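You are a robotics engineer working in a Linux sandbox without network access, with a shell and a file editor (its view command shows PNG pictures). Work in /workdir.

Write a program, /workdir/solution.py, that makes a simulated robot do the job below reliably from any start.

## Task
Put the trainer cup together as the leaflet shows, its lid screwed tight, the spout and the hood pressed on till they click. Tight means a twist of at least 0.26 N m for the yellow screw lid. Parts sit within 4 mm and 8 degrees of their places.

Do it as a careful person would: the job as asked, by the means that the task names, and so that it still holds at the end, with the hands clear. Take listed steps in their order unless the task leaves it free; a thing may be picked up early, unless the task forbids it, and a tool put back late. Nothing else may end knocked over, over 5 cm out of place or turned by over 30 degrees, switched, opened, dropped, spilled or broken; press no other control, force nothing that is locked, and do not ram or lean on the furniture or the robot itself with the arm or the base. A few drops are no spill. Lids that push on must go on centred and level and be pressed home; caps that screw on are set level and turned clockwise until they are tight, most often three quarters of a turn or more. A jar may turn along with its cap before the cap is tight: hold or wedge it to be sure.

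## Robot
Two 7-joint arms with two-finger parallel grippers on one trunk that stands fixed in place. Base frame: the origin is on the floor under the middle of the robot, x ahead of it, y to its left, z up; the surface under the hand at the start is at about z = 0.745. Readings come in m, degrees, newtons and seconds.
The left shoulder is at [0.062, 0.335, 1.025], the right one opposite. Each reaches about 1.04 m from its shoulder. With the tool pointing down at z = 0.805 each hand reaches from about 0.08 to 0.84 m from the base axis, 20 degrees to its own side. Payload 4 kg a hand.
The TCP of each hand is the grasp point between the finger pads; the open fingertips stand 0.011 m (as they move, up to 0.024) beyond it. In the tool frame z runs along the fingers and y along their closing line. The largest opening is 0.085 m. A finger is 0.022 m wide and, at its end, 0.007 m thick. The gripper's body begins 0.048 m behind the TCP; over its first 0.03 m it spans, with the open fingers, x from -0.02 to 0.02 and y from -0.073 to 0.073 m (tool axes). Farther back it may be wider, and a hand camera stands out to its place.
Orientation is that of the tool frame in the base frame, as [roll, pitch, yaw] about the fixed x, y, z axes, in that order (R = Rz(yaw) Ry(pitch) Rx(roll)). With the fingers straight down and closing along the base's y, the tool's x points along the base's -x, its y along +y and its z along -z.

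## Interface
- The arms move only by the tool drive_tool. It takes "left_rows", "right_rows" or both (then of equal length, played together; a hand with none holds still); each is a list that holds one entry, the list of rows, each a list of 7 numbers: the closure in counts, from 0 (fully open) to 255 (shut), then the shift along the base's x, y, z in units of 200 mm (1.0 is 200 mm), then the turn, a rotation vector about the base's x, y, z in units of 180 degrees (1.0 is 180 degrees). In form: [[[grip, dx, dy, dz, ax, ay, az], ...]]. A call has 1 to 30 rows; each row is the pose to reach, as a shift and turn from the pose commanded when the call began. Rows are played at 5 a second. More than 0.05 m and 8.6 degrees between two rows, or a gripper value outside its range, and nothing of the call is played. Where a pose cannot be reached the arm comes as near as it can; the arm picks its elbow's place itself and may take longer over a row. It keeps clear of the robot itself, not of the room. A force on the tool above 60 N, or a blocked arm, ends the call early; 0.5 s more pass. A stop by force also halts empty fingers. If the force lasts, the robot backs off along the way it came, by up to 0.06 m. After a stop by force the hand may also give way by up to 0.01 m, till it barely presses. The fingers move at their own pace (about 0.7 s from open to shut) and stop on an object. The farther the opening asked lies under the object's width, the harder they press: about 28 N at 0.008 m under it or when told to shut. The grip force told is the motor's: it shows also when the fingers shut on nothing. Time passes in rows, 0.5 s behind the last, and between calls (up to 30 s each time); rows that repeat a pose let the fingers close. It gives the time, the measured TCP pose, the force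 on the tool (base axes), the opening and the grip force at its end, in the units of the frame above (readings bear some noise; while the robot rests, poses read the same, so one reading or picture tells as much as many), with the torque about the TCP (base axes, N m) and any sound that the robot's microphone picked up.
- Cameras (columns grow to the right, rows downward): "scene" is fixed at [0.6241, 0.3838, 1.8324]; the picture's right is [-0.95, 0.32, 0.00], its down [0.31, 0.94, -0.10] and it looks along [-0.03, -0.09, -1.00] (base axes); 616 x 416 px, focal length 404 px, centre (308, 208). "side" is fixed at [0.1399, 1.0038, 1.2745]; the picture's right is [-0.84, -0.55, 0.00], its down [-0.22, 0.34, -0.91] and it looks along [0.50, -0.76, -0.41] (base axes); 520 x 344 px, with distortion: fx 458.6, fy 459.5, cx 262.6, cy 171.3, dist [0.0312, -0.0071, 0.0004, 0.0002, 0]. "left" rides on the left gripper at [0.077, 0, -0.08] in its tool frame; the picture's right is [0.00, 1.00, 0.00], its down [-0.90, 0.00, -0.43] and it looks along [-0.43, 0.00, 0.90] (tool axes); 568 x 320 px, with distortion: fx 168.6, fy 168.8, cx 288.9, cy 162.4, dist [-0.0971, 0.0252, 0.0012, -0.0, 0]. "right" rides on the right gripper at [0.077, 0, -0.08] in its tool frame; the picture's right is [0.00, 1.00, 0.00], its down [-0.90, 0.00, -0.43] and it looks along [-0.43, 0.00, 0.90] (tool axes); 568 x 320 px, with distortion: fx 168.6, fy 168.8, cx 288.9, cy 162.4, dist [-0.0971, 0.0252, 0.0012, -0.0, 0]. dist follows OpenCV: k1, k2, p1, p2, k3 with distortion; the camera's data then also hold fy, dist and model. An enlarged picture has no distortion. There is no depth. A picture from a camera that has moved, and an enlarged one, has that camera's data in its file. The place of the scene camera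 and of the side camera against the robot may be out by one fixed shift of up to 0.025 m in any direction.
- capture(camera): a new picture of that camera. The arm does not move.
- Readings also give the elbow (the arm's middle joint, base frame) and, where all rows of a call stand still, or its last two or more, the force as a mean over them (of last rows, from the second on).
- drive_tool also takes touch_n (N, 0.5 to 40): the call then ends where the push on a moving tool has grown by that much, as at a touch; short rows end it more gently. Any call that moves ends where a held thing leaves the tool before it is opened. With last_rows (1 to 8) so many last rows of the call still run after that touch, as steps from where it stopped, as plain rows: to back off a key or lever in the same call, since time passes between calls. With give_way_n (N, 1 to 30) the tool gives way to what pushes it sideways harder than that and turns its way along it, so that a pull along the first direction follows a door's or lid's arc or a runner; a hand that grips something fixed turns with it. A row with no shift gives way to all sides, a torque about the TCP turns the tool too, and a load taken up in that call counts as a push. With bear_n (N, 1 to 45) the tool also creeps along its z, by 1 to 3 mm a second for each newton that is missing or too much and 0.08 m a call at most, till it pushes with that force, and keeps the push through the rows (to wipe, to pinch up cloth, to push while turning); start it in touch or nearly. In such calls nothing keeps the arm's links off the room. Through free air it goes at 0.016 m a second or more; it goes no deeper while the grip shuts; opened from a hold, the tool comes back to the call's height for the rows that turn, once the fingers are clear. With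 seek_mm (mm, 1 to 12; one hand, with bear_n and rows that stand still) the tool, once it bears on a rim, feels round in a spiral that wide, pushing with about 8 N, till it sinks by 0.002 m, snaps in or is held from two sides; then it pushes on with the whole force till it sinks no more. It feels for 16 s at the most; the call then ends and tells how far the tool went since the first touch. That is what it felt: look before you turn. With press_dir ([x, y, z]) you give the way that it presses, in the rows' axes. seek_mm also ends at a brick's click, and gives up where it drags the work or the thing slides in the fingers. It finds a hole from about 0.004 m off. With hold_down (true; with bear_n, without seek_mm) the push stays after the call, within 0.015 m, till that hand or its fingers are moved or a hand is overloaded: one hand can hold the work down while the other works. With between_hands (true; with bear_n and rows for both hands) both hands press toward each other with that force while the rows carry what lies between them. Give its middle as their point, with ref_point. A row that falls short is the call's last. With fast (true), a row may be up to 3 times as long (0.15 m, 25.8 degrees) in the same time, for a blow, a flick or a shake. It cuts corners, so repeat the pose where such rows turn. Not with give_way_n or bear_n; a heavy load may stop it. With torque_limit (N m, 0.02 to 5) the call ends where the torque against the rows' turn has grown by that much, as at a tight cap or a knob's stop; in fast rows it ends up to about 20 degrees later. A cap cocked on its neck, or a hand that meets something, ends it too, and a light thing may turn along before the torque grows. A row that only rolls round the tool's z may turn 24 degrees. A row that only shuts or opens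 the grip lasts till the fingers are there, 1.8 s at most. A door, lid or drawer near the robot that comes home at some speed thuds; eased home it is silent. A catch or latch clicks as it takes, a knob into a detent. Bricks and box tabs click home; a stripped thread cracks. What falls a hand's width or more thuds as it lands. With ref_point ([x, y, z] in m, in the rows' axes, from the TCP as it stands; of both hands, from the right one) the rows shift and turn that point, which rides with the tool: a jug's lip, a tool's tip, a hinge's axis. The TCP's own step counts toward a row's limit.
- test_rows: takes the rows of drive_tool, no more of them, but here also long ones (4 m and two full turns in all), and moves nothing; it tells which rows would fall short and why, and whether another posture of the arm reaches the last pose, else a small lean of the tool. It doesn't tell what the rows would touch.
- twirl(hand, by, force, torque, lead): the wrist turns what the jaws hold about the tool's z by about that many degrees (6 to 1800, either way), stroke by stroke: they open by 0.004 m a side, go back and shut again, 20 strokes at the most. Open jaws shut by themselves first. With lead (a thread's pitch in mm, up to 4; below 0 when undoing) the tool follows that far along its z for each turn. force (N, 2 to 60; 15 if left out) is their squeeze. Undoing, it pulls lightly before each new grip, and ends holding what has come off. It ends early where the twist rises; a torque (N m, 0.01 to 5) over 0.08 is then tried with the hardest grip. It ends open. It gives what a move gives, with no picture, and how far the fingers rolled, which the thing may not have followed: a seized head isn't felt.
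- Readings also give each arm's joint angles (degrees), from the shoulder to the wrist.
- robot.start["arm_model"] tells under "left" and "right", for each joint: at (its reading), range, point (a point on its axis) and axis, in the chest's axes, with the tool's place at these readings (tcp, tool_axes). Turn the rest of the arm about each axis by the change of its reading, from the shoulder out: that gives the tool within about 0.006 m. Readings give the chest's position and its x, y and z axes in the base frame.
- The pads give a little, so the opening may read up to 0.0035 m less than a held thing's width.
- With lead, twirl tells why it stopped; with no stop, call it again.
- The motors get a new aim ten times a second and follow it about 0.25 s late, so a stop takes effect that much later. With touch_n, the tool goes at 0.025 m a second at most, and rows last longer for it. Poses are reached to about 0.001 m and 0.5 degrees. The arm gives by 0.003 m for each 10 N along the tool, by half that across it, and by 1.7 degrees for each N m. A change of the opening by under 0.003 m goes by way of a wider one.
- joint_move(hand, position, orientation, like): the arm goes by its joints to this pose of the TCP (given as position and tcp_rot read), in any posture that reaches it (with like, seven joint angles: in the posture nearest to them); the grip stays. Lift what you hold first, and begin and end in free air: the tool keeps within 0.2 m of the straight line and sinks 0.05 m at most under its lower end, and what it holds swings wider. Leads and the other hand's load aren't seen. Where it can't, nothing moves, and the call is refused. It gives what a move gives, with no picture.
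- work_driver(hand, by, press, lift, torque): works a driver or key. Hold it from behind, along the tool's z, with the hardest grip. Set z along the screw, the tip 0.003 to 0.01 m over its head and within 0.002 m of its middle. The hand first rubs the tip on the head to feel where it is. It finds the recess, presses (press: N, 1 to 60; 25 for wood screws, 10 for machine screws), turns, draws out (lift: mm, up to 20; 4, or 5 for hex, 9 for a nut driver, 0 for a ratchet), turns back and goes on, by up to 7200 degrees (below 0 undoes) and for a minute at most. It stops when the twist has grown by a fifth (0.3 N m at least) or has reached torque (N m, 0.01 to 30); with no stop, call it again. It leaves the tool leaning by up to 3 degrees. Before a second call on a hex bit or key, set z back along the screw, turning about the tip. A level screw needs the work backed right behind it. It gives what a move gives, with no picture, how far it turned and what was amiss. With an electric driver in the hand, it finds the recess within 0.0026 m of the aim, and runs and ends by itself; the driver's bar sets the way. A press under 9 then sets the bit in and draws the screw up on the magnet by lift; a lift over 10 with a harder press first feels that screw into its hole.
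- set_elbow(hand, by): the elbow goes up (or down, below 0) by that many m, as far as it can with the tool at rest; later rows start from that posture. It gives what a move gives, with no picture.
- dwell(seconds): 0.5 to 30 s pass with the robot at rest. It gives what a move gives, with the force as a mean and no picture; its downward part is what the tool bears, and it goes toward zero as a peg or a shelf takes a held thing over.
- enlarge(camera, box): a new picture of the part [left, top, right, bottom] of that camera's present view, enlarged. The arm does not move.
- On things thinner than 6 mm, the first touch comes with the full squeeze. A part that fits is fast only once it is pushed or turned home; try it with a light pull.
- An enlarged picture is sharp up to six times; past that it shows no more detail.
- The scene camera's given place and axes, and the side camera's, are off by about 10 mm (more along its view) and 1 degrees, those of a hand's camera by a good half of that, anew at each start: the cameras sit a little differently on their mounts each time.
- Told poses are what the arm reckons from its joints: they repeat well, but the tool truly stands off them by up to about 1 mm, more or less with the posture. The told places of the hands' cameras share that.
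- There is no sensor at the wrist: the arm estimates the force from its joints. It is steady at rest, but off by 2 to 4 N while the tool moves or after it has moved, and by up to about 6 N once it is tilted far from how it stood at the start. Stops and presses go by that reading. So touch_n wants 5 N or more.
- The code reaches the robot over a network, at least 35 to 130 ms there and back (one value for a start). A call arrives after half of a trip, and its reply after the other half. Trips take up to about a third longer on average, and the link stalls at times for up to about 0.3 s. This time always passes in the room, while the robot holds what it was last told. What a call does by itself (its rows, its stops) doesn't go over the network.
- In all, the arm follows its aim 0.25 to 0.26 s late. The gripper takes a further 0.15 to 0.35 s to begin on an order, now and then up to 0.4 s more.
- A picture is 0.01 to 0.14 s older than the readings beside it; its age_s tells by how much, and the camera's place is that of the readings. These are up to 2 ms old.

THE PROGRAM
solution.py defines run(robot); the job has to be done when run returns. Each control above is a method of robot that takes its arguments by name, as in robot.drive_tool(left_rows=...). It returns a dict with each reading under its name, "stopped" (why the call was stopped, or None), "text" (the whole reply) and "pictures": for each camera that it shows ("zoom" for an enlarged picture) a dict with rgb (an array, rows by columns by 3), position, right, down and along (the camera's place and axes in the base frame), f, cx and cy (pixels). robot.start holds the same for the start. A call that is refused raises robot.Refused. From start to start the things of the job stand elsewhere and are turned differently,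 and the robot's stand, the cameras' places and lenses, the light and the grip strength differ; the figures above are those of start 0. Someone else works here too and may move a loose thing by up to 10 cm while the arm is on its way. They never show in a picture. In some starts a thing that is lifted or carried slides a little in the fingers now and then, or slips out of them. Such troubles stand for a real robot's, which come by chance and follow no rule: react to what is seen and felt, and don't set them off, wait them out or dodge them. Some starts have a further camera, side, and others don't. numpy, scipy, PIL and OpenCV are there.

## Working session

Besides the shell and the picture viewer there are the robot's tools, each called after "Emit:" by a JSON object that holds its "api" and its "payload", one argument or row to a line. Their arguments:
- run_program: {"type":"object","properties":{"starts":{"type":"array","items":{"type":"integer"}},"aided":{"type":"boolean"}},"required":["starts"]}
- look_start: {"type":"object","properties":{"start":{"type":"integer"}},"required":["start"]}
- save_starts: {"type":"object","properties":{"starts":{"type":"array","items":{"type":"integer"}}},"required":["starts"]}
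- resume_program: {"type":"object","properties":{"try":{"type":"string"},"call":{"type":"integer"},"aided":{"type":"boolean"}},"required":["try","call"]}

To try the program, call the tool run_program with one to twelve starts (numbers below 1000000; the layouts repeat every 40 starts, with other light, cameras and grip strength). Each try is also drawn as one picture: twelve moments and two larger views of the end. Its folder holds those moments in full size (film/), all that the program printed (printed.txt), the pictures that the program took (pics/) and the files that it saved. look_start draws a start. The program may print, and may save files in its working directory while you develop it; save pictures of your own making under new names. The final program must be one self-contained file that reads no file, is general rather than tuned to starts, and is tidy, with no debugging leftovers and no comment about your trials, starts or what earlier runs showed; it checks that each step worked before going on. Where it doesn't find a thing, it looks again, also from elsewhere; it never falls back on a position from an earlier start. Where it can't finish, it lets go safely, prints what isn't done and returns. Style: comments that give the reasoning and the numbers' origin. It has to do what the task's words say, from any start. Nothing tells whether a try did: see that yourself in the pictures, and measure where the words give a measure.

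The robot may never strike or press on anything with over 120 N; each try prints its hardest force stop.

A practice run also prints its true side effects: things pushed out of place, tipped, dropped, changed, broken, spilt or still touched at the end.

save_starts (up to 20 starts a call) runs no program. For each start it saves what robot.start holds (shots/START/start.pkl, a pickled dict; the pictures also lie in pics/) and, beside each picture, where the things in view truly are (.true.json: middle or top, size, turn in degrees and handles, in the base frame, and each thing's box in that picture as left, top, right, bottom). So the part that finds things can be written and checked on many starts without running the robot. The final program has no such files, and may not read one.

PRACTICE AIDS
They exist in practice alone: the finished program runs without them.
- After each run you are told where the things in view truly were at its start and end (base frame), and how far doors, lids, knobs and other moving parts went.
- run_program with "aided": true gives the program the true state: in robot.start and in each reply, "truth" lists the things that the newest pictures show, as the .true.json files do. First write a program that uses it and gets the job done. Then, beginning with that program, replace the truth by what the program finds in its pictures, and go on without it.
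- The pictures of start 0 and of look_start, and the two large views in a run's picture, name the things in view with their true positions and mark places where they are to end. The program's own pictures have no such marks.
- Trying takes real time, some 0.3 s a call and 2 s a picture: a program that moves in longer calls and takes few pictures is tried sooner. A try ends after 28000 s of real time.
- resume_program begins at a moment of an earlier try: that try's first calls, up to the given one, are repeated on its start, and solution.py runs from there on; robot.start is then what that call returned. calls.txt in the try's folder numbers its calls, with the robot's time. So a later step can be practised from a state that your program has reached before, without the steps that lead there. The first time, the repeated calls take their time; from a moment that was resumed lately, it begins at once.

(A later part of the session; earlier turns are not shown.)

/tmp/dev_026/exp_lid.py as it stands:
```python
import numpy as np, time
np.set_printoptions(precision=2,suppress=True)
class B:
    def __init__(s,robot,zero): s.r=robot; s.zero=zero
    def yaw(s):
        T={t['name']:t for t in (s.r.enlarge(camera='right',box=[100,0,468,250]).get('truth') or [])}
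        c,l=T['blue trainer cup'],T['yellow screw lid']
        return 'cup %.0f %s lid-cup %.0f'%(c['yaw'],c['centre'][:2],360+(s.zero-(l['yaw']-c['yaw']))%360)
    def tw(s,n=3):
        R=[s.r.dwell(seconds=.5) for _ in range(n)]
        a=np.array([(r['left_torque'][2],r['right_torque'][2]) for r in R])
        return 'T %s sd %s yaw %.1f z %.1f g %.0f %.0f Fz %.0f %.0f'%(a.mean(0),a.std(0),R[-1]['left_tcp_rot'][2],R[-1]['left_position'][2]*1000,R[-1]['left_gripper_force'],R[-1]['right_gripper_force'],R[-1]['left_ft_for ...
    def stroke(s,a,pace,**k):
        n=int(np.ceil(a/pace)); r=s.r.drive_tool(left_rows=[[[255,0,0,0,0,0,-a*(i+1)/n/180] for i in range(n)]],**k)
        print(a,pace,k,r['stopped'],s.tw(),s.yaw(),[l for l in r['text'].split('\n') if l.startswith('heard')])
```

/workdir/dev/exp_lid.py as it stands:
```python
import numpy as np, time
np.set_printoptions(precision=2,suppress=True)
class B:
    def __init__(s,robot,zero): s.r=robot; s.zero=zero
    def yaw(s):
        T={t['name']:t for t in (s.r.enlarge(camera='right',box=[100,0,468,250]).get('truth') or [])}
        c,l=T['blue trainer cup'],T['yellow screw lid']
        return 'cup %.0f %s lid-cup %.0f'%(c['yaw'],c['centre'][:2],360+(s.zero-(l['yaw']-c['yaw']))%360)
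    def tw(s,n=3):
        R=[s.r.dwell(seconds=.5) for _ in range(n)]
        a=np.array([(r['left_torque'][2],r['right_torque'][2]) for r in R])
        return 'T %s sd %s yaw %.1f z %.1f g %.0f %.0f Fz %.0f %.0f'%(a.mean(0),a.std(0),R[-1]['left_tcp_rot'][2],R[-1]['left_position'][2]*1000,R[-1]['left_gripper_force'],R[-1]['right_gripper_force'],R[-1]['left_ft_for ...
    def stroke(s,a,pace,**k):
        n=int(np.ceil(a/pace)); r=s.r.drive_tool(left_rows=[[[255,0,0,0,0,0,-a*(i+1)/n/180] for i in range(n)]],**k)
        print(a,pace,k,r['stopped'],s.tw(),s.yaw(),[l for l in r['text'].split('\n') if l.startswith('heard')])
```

Emit:
{"api": "resume_program", "payload": {
  "try": "027_start96",
  "call": 244,
  "aided": true
}}

```text
start 96: the program crashed; ended at 393 s after 28 calls; force stops 0; side effects: trainer is still touched; picture: runs/028_start96/film.png
truly, at the start (base frame, m): blue trainer cup middle [0.576, 0.175, 0.799], turned -141.0 degrees; orange handle ring middle [0.451, 0.371, 0.775], turned 176.0 degrees; green fruit basket middle [0.567, 0.3, 0.777], turned -101.0 degrees; white inner straw middle [0.606, 0.4, 0.813], turned 90.0 degrees; pink seal ring middle [0.614, 0.05, 0.755], turned -29.0 degrees; yellow screw lid middle [0.523, -0.063, 0.771], turned 32.0 degrees; teal spout middle [0.416, 0.088, 0.763], turned -114.0 degrees; purple hood middle [0.452, 0.265, 0.768], turned -53.0 degrees; cream tray middle [0.561, 0.445, 0.764], turned -90.0 degrees; white tray middle [0.564, -0.001, 0.751], turned -91.0 degrees
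truly, at the end (base frame, m): blue trainer cup middle [0.28, 0.21, 0.799], turned -1.0 degrees; orange handle ring middle [0.28, 0.211, 0.809], turned 179.0 degrees; green fruit basket middle [0.28, 0.21, 0.831], turned -102.0 degrees; white inner straw middle [0.28, 0.21, 0.818], turned 69.0 degrees; pink seal ring middle [0.28, 0.21, 0.862], turned 65.0 degrees; yellow screw lid middle [0.28, 0.21, 0.862], turned -79.0 degrees; teal spout middle [0.416, 0.088, 0.763], turned -114.0 degrees; purple hood middle [0.452, 0.265, 0.768], turned -53.0 degrees; white tray middle [0.565, -0.001, 0.751], turned -91.0 degrees; cream tray middle [0.561, 0.445, 0.764], turned -90.0 degrees
start T [0.15 0.04] sd [0.11 0.11] yaw -74.3 z 872.0 g 21 21 Fz 6 3 cup -2 [0.28, 0.21] lid-cup 549
held T [0.17 0.13] sd [0.1  0.13] yaw -74.4 z 872.0 g 20 21 Fz 4 2 
free T [-0.09  0.21] sd [0.02 0.02] yaw -74.2 z 872.0 g 0 21 Fz 0 2 cup -1 [0.28, 0.21] lid-cup 550
Traceback (most recent call last):
  File "solution.py", line 11, in run
    robot.drive_tool(left_rows=[[[40,0,0,.004/.2,0,0,20/180]]]); grip(255)
    ~~~~~~~~~~~~~~~~^^^^^^^^^^^^^^^^^^^^^^^^^^^^^^^^^^^^^^^^^^^
Refused: row 1 steps farther than a row can; nothing moved
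```

```bash
cd /workdir; cat > solution.py <<'E'
import sys; sys.path.insert(0,'/workdir/dev')
from exp_lid import *
def run(robot):
    b=B(robot,112)
    def grip(c):
        robot.drive_tool(left_rows=[[[c,0,0,0,0,0,0]]*2])
    def released():
        a=b.tw(8); grip(40); print('held',a,'\nfree',b.tw(3),b.yaw())
    def back(dz): robot.drive_tool(left_rows=[[[40,0,0,dz/.2*k/3,0,0,7*k/180] for k in (1,2,3)]]); grip(255)
    grip(40); back(.004)
    for i in range(3): b.stroke(5,5)
    released(); grip(255)
    for i in range(3): b.stroke(5,5,bear_n=3.5)
    released(); back(.002)
    b.stroke(20,1.5)
    released(); grip(255)
    b.stroke(24,8)
    released()
E
```

```text
(no output)
```

Emit:
{"api": "resume_program", "payload": {
  "try": "027_start96",
  "call": 244,
  "aided": true
}}

```text
start 96: the program ran to its end; ended at 468 s after 99 calls; force stops 0; side effects: trainer is still touched; picture: runs/029_start96/film.png
truly, at the start (base frame, m): blue trainer cup middle [0.576, 0.175, 0.799], turned -141.0 degrees; orange handle ring middle [0.451, 0.371, 0.775], turned 176.0 degrees; green fruit basket middle [0.567, 0.3, 0.777], turned -101.0 degrees; white inner straw middle [0.606, 0.4, 0.813], turned 90.0 degrees; pink seal ring middle [0.614, 0.05, 0.755], turned -29.0 degrees; yellow screw lid middle [0.523, -0.063, 0.771], turned 32.0 degrees; teal spout middle [0.416, 0.088, 0.763], turned -114.0 degrees; purple hood middle [0.452, 0.265, 0.768], turned -53.0 degrees; cream tray middle [0.561, 0.445, 0.764], turned -90.0 degrees; white tray middle [0.564, -0.001, 0.751], turned -91.0 degrees
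truly, at the end (base frame, m): blue trainer cup middle [0.28, 0.209, 0.799], turned -14.0 degrees; orange handle ring middle [0.28, 0.21, 0.809], turned 167.0 degrees; white inner straw middle [0.28, 0.209, 0.818], turned 56.0 degrees; yellow screw lid middle [0.28, 0.209, 0.862], turned -94.0 degrees; teal spout middle [0.416, 0.088, 0.763], turned -114.0 degrees; purple hood middle [0.452, 0.265, 0.768], turned -53.0 degrees; white tray middle [0.565, -0.001, 0.751], turned -91.0 degrees; cream tray middle [0.561, 0.445, 0.764], turned -90.0 degrees
5 5 {} None T [0.16 0.06] sd [0.22 0.28] yaw -58.3 z 874.4 g 20 21 Fz -0 3 cup -2 [0.28, 0.21] lid-cup 549 []
5 5 {} None T [0.06 0.1 ] sd [0.19 0.18] yaw -63.7 z 874.7 g 20 21 Fz -2 3 cup -2 [0.28, 0.21] lid-cup 549 []
5 5 {} None T [0.08 0.17] sd [0.13 0.17] yaw -68.1 z 874.7 g 19 21 Fz 2 2 cup -2 [0.28, 0.211] lid-cup 550 []
held T [ 0.13 -0.05] sd [0.15 0.28] yaw -68.2 z 874.7 g 19 20 Fz 4 4 
free T [-0.13  0.29] sd [0.01 0.04] yaw -68.1 z 874.7 g 0 20 Fz 0 4 cup -2 [0.28, 0.21] lid-cup 550
5 5 {'bear_n': 3.5} None T [ 0.41 -0.22] sd [0.1  0.13] yaw -73.0 z 874.8 g 21 21 Fz 1 2 cup -6 [0.28, 0.21] lid-cup 550 []
5 5 {'bear_n': 3.5} None T [ 0.29 -0.  ] sd [0.09 0.04] yaw -78.3 z 874.7 g 21 20 Fz 5 3 cup -11 [0.28, 0.21] lid-cup 550 []
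5 5 {'bear_n': 3.5} None T [ 0.54 -0.13] sd [0.09 0.1 ] yaw -83.0 z 874.5 g 21 19 Fz 4 2 cup -13 [0.28, 0.21] lid-cup 551 []
held T [ 0.31 -0.01] sd [0.12 0.21] yaw -83.4 z 874.5 g 21 19 Fz 4 2 
free T [-0.11  0.45] sd [0.05 0.02] yaw -83.3 z 874.5 g 0 19 Fz -1 1 cup -12 [0.28, 0.21] lid-cup 552
20 1.5 {} None T [ 0.37 -0.  ] sd [0.18 0.14] yaw -82.2 z 875.7 g 20 19 Fz 2 4 cup -13 [0.28, 0.209] lid-cup 552 []
held T [0.23 0.  ] sd [0.15 0.21] yaw -82.3 z 875.6 g 20 19 Fz 3 4 
free T [-0.07  0.09] sd [0.02 0.02] yaw -82.8 z 875.2 g 0 20 Fz -1 6 cup -12 [0.28, 0.209] lid-cup 553
24 8 {} None T [ 0.36 -0.13] sd [0.1  0.09] yaw -106.2 z 875.7 g 21 19 Fz -2 5 cup -14 [0.28, 0.209] lid-cup 553 []
held T [0.21 0.02] sd [0.15 0.15] yaw -106.3 z 875.6 g 20 19 Fz 0 3 
free T [-0.1   0.56] sd [0.01 0.01] yaw -106.8 z 874.9 g 0 19 Fz -1 3 cup -14 [0.28, 0.209] lid-cup 552
```

```bash
cd /workdir && cat dev/build.sh && wc -l dev/p*.py
```

```text
#!/bin/bash
cd /workdir/dev
if [ "$1" = final ]; then cat p1_vision.py p2_find.py p3_arm.py p4_job.py > ../solution.py
else cat p1_vision.py p2_find.py p3_arm.py p4_job.py trace.py > ../solution.py; fi
python3 -m py_compile ../solution.py && wc -l ../solution.py
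  437 dev/p1_vision.py
   93 dev/p2_find.py
  211 dev/p3_arm.py
  632 dev/p4_job.py
 1373 total
```

```bash
cd /workdir && cat dev/p1_vision.py
```

```text
"""Puts the trainer cup together as its leaflet shows.

The left hand stands the cup on a free patch of the table and brings it the handle ring, the
basket, the straw, the seal, the lid, the spout and the hood. The right hand's camera watches
from the side, and the right hand holds the cup while the lid is screwed on. All places come
from laying the parts' known outlines on the hand cameras' pictures.
"""
import cv2
import numpy as np
from scipy.spatial import ConvexHull
from scipy.spatial.transform import Rotation

MM = 0.001
TABLE = 0.745                       # height of the table top, from the robot's description
TRAY, RIM = 4 * MM, 12 * MM         # a tray's floor and rim, above the table
UP = np.array([0.0, 0.0, 1.0])


class Trouble(Exception):
    """A step that did not work."""


# ---------------------------------------------------------------- poses (4 x 4 matrices)

def pose(position=(0, 0, 0), axes=np.eye(3)):
    T = np.eye(4)
    T[:3, :3], T[:3, 3] = axes, position
    return T


def turn(vector):
    """Rotation matrix of a rotation vector in degrees."""
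    return cv2.Rodrigues(np.radians(np.asarray(vector, float)))[0]


def turn_vector(axes):
    return Rotation.from_matrix(axes).as_rotvec(degrees=True)


def moved(T, shift=(0, 0, 0), vector=(0, 0, 0), about=None):
    """T turned about a point (its origin, if none is given) and shifted, in the outer axes."""
    R, about = turn(vector), T[:3, 3] if about is None else about
    return pose(about + R @ (T[:3, 3] - about) + shift, R @ T[:3, :3])


def carry(T, points):
    return np.asarray(points) @ T[:3, :3].T + T[:3, 3]


def inverse(T):
    return pose(-T[:3, :3].T @ T[:3, 3], T[:3, :3].T)


def distance(a, b):
    """Between two places, as seen from above."""
    return float(np.hypot(a[0] - b[0], a[1] - b[1]))


def heading(vector):
    return np.degrees(np.arctan2(vector[1], vector[0]))


def wrap(angle, period=360):
    return (angle + period / 2) % period - period / 2


def lean(T):
    """Degrees between a thing's axis and the vertical."""
    return np.degrees(np.arccos(np.clip(T[2, 2], -1, 1)))


def righting(T):
    """The rotation vector that stands a thing's axis upright by the shortest way."""
    axis = np.cross(T[:3, 2], UP)
    return axis / max(np.linalg.norm(axis), 1e-9) * lean(T)


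def tool_axes(bearing, tilt=0.0):
    """Fingers down with the camera toward `bearing`, then swung out that way by `tilt`."""
    return turn([0, 0, bearing]) @ turn([0, -tilt, 0]) @ np.diag([1.0, -1.0, -1.0])


class Body:
    """Anything with a pose, in the base frame or in that of the body that carries it."""

    def __init__(self):
        self.pose, self.carrier, self.pivot = np.eye(4), None, np.zeros(3)

    def place(self):
        return self.pose if self.carrier is None else self.carrier.place() @ self.pose

    def position(self):
        return self.place()[:3, 3]

    def put(self, T, carrier=None):
        self.pose, self.carrier = T if carrier is None else inverse(carrier.place()) @ T, carrier


# ---------------------------------------------------------------- the parts

def circles(*profile):
    """Points on coaxial circles, each given as (radius, height) in mm."""
    a = np.linspace(0, 2 * np.pi, 60, endpoint=False)
    return np.vstack([np.c_[r * np.cos(a), r * np.sin(a), np.full_like(a, z)] for r, z in profile]) * MM


def faces(points):
    """The planes (outward normal, offset) round a convex piece."""
    return np.unique(ConvexHull(points).equations.round(5), axis=0)


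def handles(*outline):
    """One stretch of both handles: an (x, z) outline in mm, 16 mm wide."""
    return [np.array([(side * x, y, z) for x, z in outline for y in (-8, 8)]) * MM for side in (1, -1)]


class Part(Body):
    """A part as convex pieces about its z axis, with its foot at z = 0.

    colour  a polygon round its colour (see View.chroma), or None if it has none
    grip    its width where it is held, and how high above its foot the fingertips end (mm)
    seat    the height of its foot above the table once it is in its place (mm)
    bore    the two ends of a hole, as far as one can see into it
    """

    def __init__(self, name, colour, pieces, grip, seat, bore=()):
        super().__init__()
        self.name, self.pieces, self.bore, self.seat = name, pieces, list(bore), seat * MM
        self.width, self.tips = np.array(grip) * MM
        self.points, self.faces = np.vstack(pieces), [faces(piece) for piece in pieces]
        self.height = self.points[:, 2].max()
        self.radius = np.hypot(*self.points[:, :2].T).max()
        self.size = np.hypot(self.radius, self.height / 2)      # of the ball round its middle
        self.pivot = UP * (self.tips + 4 * MM)
        self.known = False
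        self.colour = None
        if colour:
            self.colour = cv2.fillPoly(np.zeros((800, 800), np.uint8), [np.int32(np.add(colour, 4) * 100)], 1)

    def middle(self):
        return carry(self.place(), UP * self.height / 2)


# The shapes are measured on enlarged side pictures of the parts. The seats follow from them: the
# ring lies on the cup's shoulder, the basket's flange on its neck, the straw's collar on the
# basket's floor, the seal on the flange, the lid on the seal, the spout and the hood on the lid.
CUP = Part("cup", [(-.16, -.06), (-2.5, -.25), (-2.5, -1.5), (-.16, -1.5)],
           [circles((28.2, 0), (29, 1), (29, 84), (28, 85)), circles((24, 85), (24, 108))], (48.5, 91), 0)
RING = Part("handle ring", [(.32, .13), (.38, .4), (.45, .75), (.47, 3), (1.3, 3), (1.3, .8), (.8, .25)],
            [circles((30, 48.5), (30, 56.3)), *handles((29, 48.6), (29, 56), (48.4, 56), (44, 48.6)),
             *handles((48.4, 56), (44, 48.6), (52.5, 40.5), (60, 44.4)), *handles((52.5, 40.5), (60, 44.4), (60, 8.5), (52.5, 9.5)),
             *handles((60, 8.5), (52.5, 9.5), (46, 4.6), (46, 0), (54, 0))],
            (60, 46), 36.3, [circles((25.2, 48.5)), circles((25.2, 56.3))])
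BASKET = Part("fruit basket", [(-.06, .25), (-.7, .4), (-1.8, 1), (-1.8, 3), (-.06, 3)],
              [circles((17.5, 0), (19, 1.5), (19, 54.3)), circles((24, 54.3), (24, 62.3), (23.3, 63))], (48, 54), 53.7)
STRAW = Part("straw", None, [circles((4.2, 0), (5.6, 2), (5.6, 122), (3.6, 129)), circles((12, 51), (12, 55))],
             (11.2, 113), 7.5, [circles((3.6, 129))] * 2)
SEAL = Part("seal ring", [(.2, .03), (.24, -.17), (1.3, -.85), (2.3, -.85), (2.3, .8), (1.2, .55), (.8, .2), (.5, .1)],
            [circles((15.3, 0), (16.3, 1), (16.3, 5.8)), circles((23.8, 5.8), (23.8, 12))], (48, 6.2), 111,
            [circles((13, 0)), circles((13, 12))])
LID = Part("screw lid", [(-.02, .5), (.15, .5), (.24, .95), (.29, 1.35), (.38, 1.6), (.38, 3.5), (-.02, 3.5)],
           [circles((29.3, 0), (29.3, 31.3), (28.6, 32)), circles((23.7, 32), (23.7, 38)), circles((10.4, 38), (10.4, 44))],
           (58.6, 15), 95)
SPOUT = Part("spout", [(-.3, -.04), (-3, -.15), (-3, .9), (-1.2, .7), (-.7, .38), (-.3, .15)],
             [circles((14.35, 0), (14.35, 14), (5.6, 19)), circles((5.6, 19), (5.3, 36))], (11, 20.5), 127)
HOOD = Part("hood", [(0, -.15), (.2, -.15), (1.4, -.9), (1.4, -1.8), (0, -1.8)],
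            [circles((27, 0), (27, 31), (24.5, 39), (17, 44.5), (1, 46))], (54, 15), 127)
PARTS = [CUP, RING, BASKET, STRAW, SEAL, LID, SPOUT, HOOD]      # in the leaflet's order
SHEEN = 8 * MM                      # how wide the pale margin of a glossy part can be
WOOD = np.array([0.18, 0.27])       # the table's colour, where white is (0, 0)


# ---------------------------------------------------------------- pictures

def sample(image, uv):
    uv = np.asarray(uv, np.float32)
    return cv2.remap(image, uv[..., 0], uv[..., 1], cv2.INTER_LINEAR, borderMode=cv2.BORDER_REPLICATE)


def grown(mask, pixels):
    disc = cv2.getStructuringElement(cv2.MORPH_ELLIPSE, (2 * pixels + 1,) * 2)
    return cv2.dilate(np.uint8(mask), disc) > 0


def hull(uv):
    """Indices of the convex hull's corners, its sides and their outward normals."""
    corners = cv2.convexHull(uv.astype(np.float32), returnPoints=False)[:, 0]
    sides = np.roll(uv[corners], -1, 0) - uv[corners]
    normals = sides[:, ::-1] * (1, -1) / np.maximum(np.hypot(*sides.T), 1e-9)[:, None]
    return corners, sides, normals


def outside_by(uv, region):
    """Pixels by which points lie outside the convex hull of `region`; below 0 inside it."""
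    corners, _, normals = hull(region)
    return (uv @ normals.T - (region[corners] * normals).sum(1)).max(1)


def hidden(points, eye, planes):
    """Whether the sight line to each point comes within 1 mm of the convex piece in those planes."""
    near, far = (np.dot(ends, planes[:, :3].T) + planes[:, 3] - MM for ends in (eye, points))
    crossing = near / np.where(near == far, 1e-9, near - far)
    return np.where(near >= far, crossing, 0).max(1) < np.where(near < far, crossing, 1).min(1, initial=1)


def level_grid(low, high, step, height):
    """Points of a level plane, x along the rows and y down the columns."""
    x, y = np.meshgrid(np.arange(low[0], high[0], step), np.arange(low[1], high[1], step))
    return np.dstack([x, y, np.full_like(x, height)])


def camera_pose(picture):
    axes = np.column_stack([picture[key] for key in ("right", "down", "along")])
    return pose(picture["position"], Rotation.from_matrix(axes).as_matrix())


class Camera(Body):
    """A hand camera's errors: its true pose in the frame of the told one, and its colour cast."""

    def __init__(self):
        super().__init__()
        self.cast = np.zeros(2)

    def balance(self, views):
        """Takes the cast from the table, which is most of what is warm in colour."""
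        colours = np.vstack([view.chroma()[::3, ::3].reshape(-1, 2) for view in views])
        self.cast = self.cast + np.median(colours[(colours > 0.08).all(1)], 0) - WOOD
        for view in views:
            view.masks.clear()


class View:
    """One enlarged, and so undistorted, picture. `fingers` are blocks that may hide things."""

    def __init__(self, picture, camera, fingers):
        self.camera, self.told = camera, camera_pose(picture)
        self.fingers = [faces(block) for block in fingers]
        self.f, self.centre = picture["f"], np.array([picture["cx"], picture["cy"]]) - 0.5
        self.rgb = cv2.GaussianBlur(picture["rgb"].astype(np.float32), (0, 0), 0.9)
        self.size = np.array(self.rgb.shape[1::-1])
        self.masks = {}

    def local(self, points):
        return carry(inverse(self.told @ self.camera.pose), points)

    def project(self, points):
        local = self.local(points)
        return local[..., :2] / np.maximum(local[..., 2:], 0.01) * self.f + self.centre

    def point_at(self, uv, height):
        """Where a pixel's ray meets the level plane at that height."""
        place = self.told @ self.camera.pose
        ray = place[:3, :3] @ np.append((np.asarray(uv) - self.centre) / self.f, 1)
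        return place[:3, 3] + ray * (height - place[2, 3]) / min(ray[2], -1e-3)

    def shows(self, uv, border=0):
        return ((uv >= border) & (uv <= self.size - 1 - border)).all(-1)

    def at(self, image, points):
        """An image's values at a grid of points in the room; 0 beyond the picture."""
        uv = self.project(points)
        return sample(np.float32(image), uv) * self.shows(uv)

    def chroma(self, rgb=None):
        """log(R/G) and log(G/B): a colour that shade and exposure hardly change."""
        light = np.log(np.maximum(self.rgb if rgb is None else rgb, 0) + 8)
        return (light[..., :2] - light[..., 1:] - self.camera.cast).astype(np.float32)

    def tinted(self, part, rgb):
        """Where the light has the part's colour."""
        a, b = np.moveaxis(np.clip((self.chroma(rgb) + 4) * 100, 0, 799).astype(int), -1, 0)
        return (part.colour[b, a] > 0) & (rgb.max(-1) > 28)

    def mask(self, part):
        if part not in self.masks:
            self.masks[part] = np.float32(self.tinted(part, self.rgb))
        return self.masks[part]

    def wood(self):
        a, b = np.moveaxis(cv2.blur(self.chroma(), (3, 3)) - WOOD, -1, 0)
        return (a > -0.08) & (a < 0.2) & (b > -0.14) & (b < 0.35)

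    def silhouette(self, part, T):
        def filled(points):
            uv = np.int32(np.clip(self.project(carry(T, points)), -2e4, 2e4) * 8)
            return cv2.fillConvexPoly(np.zeros(self.size[::-1], np.uint8), cv2.convexHull(uv), 1, shift=3) > 0
        first, *others = [filled(piece) for piece in part.pieces]
        solid = np.any([first, *others], 0)
        if part.bore:
            solid &= ~(filled(part.bore[0]) & filled(part.bore[1]))
        return solid | np.any(others, 0) if part is RING else solid

    def outline(self, part):
        """Points of the part's visible outline (in its own frame), their pixels and outward normals."""
        T = part.place()
        flat = [self.project(carry(T, piece)) for piece in part.pieces + part.bore]
        solid, bore = flat[:len(part.pieces)], flat[len(part.pieces):]
        found = []
        for i, (piece, uv) in enumerate(zip(part.pieces + part.bore, flat)):
            corners, sides, normals = hull(uv)
            ends = np.cumsum(np.hypot(*sides.T))
            along = np.linspace(0, ends[-1], int(np.clip(ends[-1] / 4, 12, 150)), endpoint=False)
            k = np.searchsorted(ends, along, "right")
            share = (1 - (ends[k] - along) / np.hypot(*sides[k].T))[:, None]
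            points = piece[corners[k]] * (1 - share) + piece[np.roll(corners, -1)[k]] * share
            pixels, normals = self.project(carry(T, points)), normals[k]
            keep = self.shows(pixels, 3)
            if i < len(solid):
                covers = solid[:i] + solid[i + 1:]
            else:
                normals, covers = -normals, solid[1:] if part is RING else []
                keep &= outside_by(pixels, bore[len(flat) - 1 - i]) < 0.1
            for region in covers:
                keep &= outside_by(pixels + normals, region) > 0.3
            found.append((points[keep], pixels[keep], normals[keep]))
        points, pixels, normals = (np.vstack(column) for column in zip(*found))
        sight = carry(T, points), (self.told @ self.camera.pose)[:3, 3]
        keep = ~np.any([hidden(*sight, planes) for planes in self.fingers], 0)
        for other in PARTS:
            if other.known and other is not part and self.overlap(part, other):
                local = [carry(inverse(other.place()), ends) for ends in sight]
                keep &= ~np.any([hidden(*local, planes) for planes in other.faces], 0)
        return points[keep], pixels[keep], normals[keep]

    def overlap(self, *parts):
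        """Whether the balls round two parts overlap in the picture."""
        a, b = (self.project(part.middle()) for part in parts)
        return distance(a, b) < 1.5 * sum(part.size / self.pixel(part) for part in parts)

    def pixel(self, part):
        """The size of a pixel at the part's distance."""
        return max(self.local(part.middle())[2], 0.03) / self.f

    def edges(self, part, pixels, normals, reach):
        """How far along each normal the part's true edge lies, and whether there is one.

        The colour picks the right edge; the steepest change of light then places it, which
        blur and the colour limits do not bias. Glossy plastic pales toward its outline, so the
        colour may end a little before the edge. The cup and the hood let light through, so
        their colour may show only once some share of the background is taken away.
        """
        if not len(pixels):
            return np.zeros(0), np.zeros(0, bool)
        fade = int(SHEEN / self.pixel(part)) + 1
        steps = np.arange(-reach - 3 - fade, reach + 4)
        at = pixels[:, None] + normals[:, None] * steps[:, None]
        light = sample(self.rgb, at[:, fade:])
        slope = np.linalg.norm(light[:, 2:] - light[:, :-2], axis=-1)
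        score = slope[:, 2:-2] / (1 + (steps[fade + 3:-3] / reach) ** 2)
        score = score * (slope[:, 2:-2] >= np.maximum(slope[:, 1:-3], slope[:, 3:-1]))
        if part.colour is not None:
            own = sample(self.mask(part), at)
            lately = np.maximum.accumulate(own + steps / fade, 1) - steps / fade
            through = np.any([self.tinted(part, light[:, :-6] - share * light[:, 6:]) for share in (0, .2, .4, .6)], 0)
            score = score * np.clip(np.maximum(through, lately[:, fade + 1:-5]) - own[:, fade + 6:], 0, 1)
        best = score.argmax(1)
        rows = np.arange(len(best))
        before, peak, after = (slope[rows, best + k] for k in (1, 2, 3))
        fraction = 0.5 * (after - before) / np.maximum(2 * peak - before - after, 1e-3)
        # Above the pictures' grain; with no colour to go by, above the wood's grain too.
        faint = 3 if part.colour is not None else 3 + 0.06 * light.mean((1, 2))
        return best - reach + np.clip(fraction, -1, 1), score[rows, best] > faint


def spread(shift=0.0, turns=0.0):
    """How far a pose may be off: along (mm) and about (degrees) its carrier's three axes."""
    return np.r_[np.broadcast_to(shift, 3) * MM, np.broadcast_to(turns, 3)]


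def fit(sightings, unknown, reaches=(8, 4, 2, 1)):
    """Moves the bodies in `unknown` (body: spread) till the outlines lie on the pictures' edges.

    A sighting is a view and a part. Edges are sought within each of `reaches` (mm) in turn.
    Returns, for each sighting, the share of its outline that fits.
    """
    starts = {body: body.pose for body in unknown}
    scales = np.concatenate(list(unknown.values()))
    free = np.flatnonzero(scales)

    def apply(x):
        change = np.zeros(len(scales))
        change[free] = x * scales[free]
        for (body, start), step in zip(starts.items(), change.reshape(-1, 6)):
            body.pose = moved(start, step[:3], step[3:], carry(start, body.pivot))

    def misses(x):
        apply(x)
        return [((view.project(carry(part.place(), points)) * normals).sum(1) - goal) / sigma
                for (view, part), (points, normals, goal, sigma) in zip(sightings, matches)]

    x = np.zeros(len(free))
    for reach in reaches:
        matches, counts, worth, scale = [], [], [], []
        for view, part in sightings:
            pixel = view.pixel(part)
            points, pixels, normals = view.outline(part)
            offset, seen = view.edges(part, pixels, normals, int(max(3, reach * MM / pixel)))
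            sigma = np.hypot(0.5, 0.15 * MM / pixel)    # an edge is good to half a pixel, a shape to 0.15 mm
            matches.append((points[seen], normals[seen], ((pixels * normals).sum(1) + offset)[seen], sigma))
            counts.append(len(points))
            worth += [30 / max(len(points), 30)] * seen.sum()   # neighbours err alike: 30 count at most
            scale += [max(1.5, 0.25 * reach * MM / pixel / sigma)] * seen.sum()
        miss = np.concatenate(misses(x))
        J = np.column_stack([np.concatenate(misses(x + step)) - miss for step in np.eye(len(x)) * 1e-3]) / 1e-3
        step = np.zeros(len(x))
        for loosen in (4, 3, 2, 1.5, 1, 1):             # stray edges lose their say bit by bit
            weight = np.array(worth) / (1 + ((miss + J @ step) / (np.array(scale) * loosen)) ** 2) ** 2
            step = -np.linalg.solve(J.T @ (J * weight[:, None]) + np.eye(len(x)), J.T @ (weight * miss) + x)
        x = x + step
        apply(x)
    return [np.sum(np.abs(miss) < 2.5) / max(count, 15) for miss, count in zip(misses(x), counts)]



# Ways a part may have slid in the fingers: along the tool's x and z (mm), and round its y (degrees).
SLIDES = sorted(((x, z, swing) for x in (0, 6, -6) for z in (0, 7, -7, 14) for swing in (0, 5, -5, 11, -11)
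                 if not (x and z)), key=np.linalg.norm)


def refit(sightings, unknown, part):
    """Fits from the believed poses and then, till the first three sightings agree, from slid ones.

    Returns their shares in the best fit.
    """
    before, best = {body: body.pose for body in unknown}, (-1, None, None)
    for (x, z, swing), reaches in [((0, 0, 0), (4, 2, 1))] + [(slide, (10, 6, 3, 1.5, 1)) for slide in SLIDES]:
        for body, T in before.items():
            body.pose = T
        part.pose = moved(part.pose, (x * MM, 0, z * MM), (0, swing, 0), carry(part.pose, part.pivot))
        shares = fit(sightings, unknown, reaches)[:3]
        if sum(shares) > best[0] + 0.1:         # a rival must be clearly better
            best = sum(shares), shares, {body: body.pose for body in unknown}
        if best[0] > 2.1 and min(best[1]) > 0.48:
            break
    for body, T in best[2].items():
        body.pose = T
    return best[1]
```

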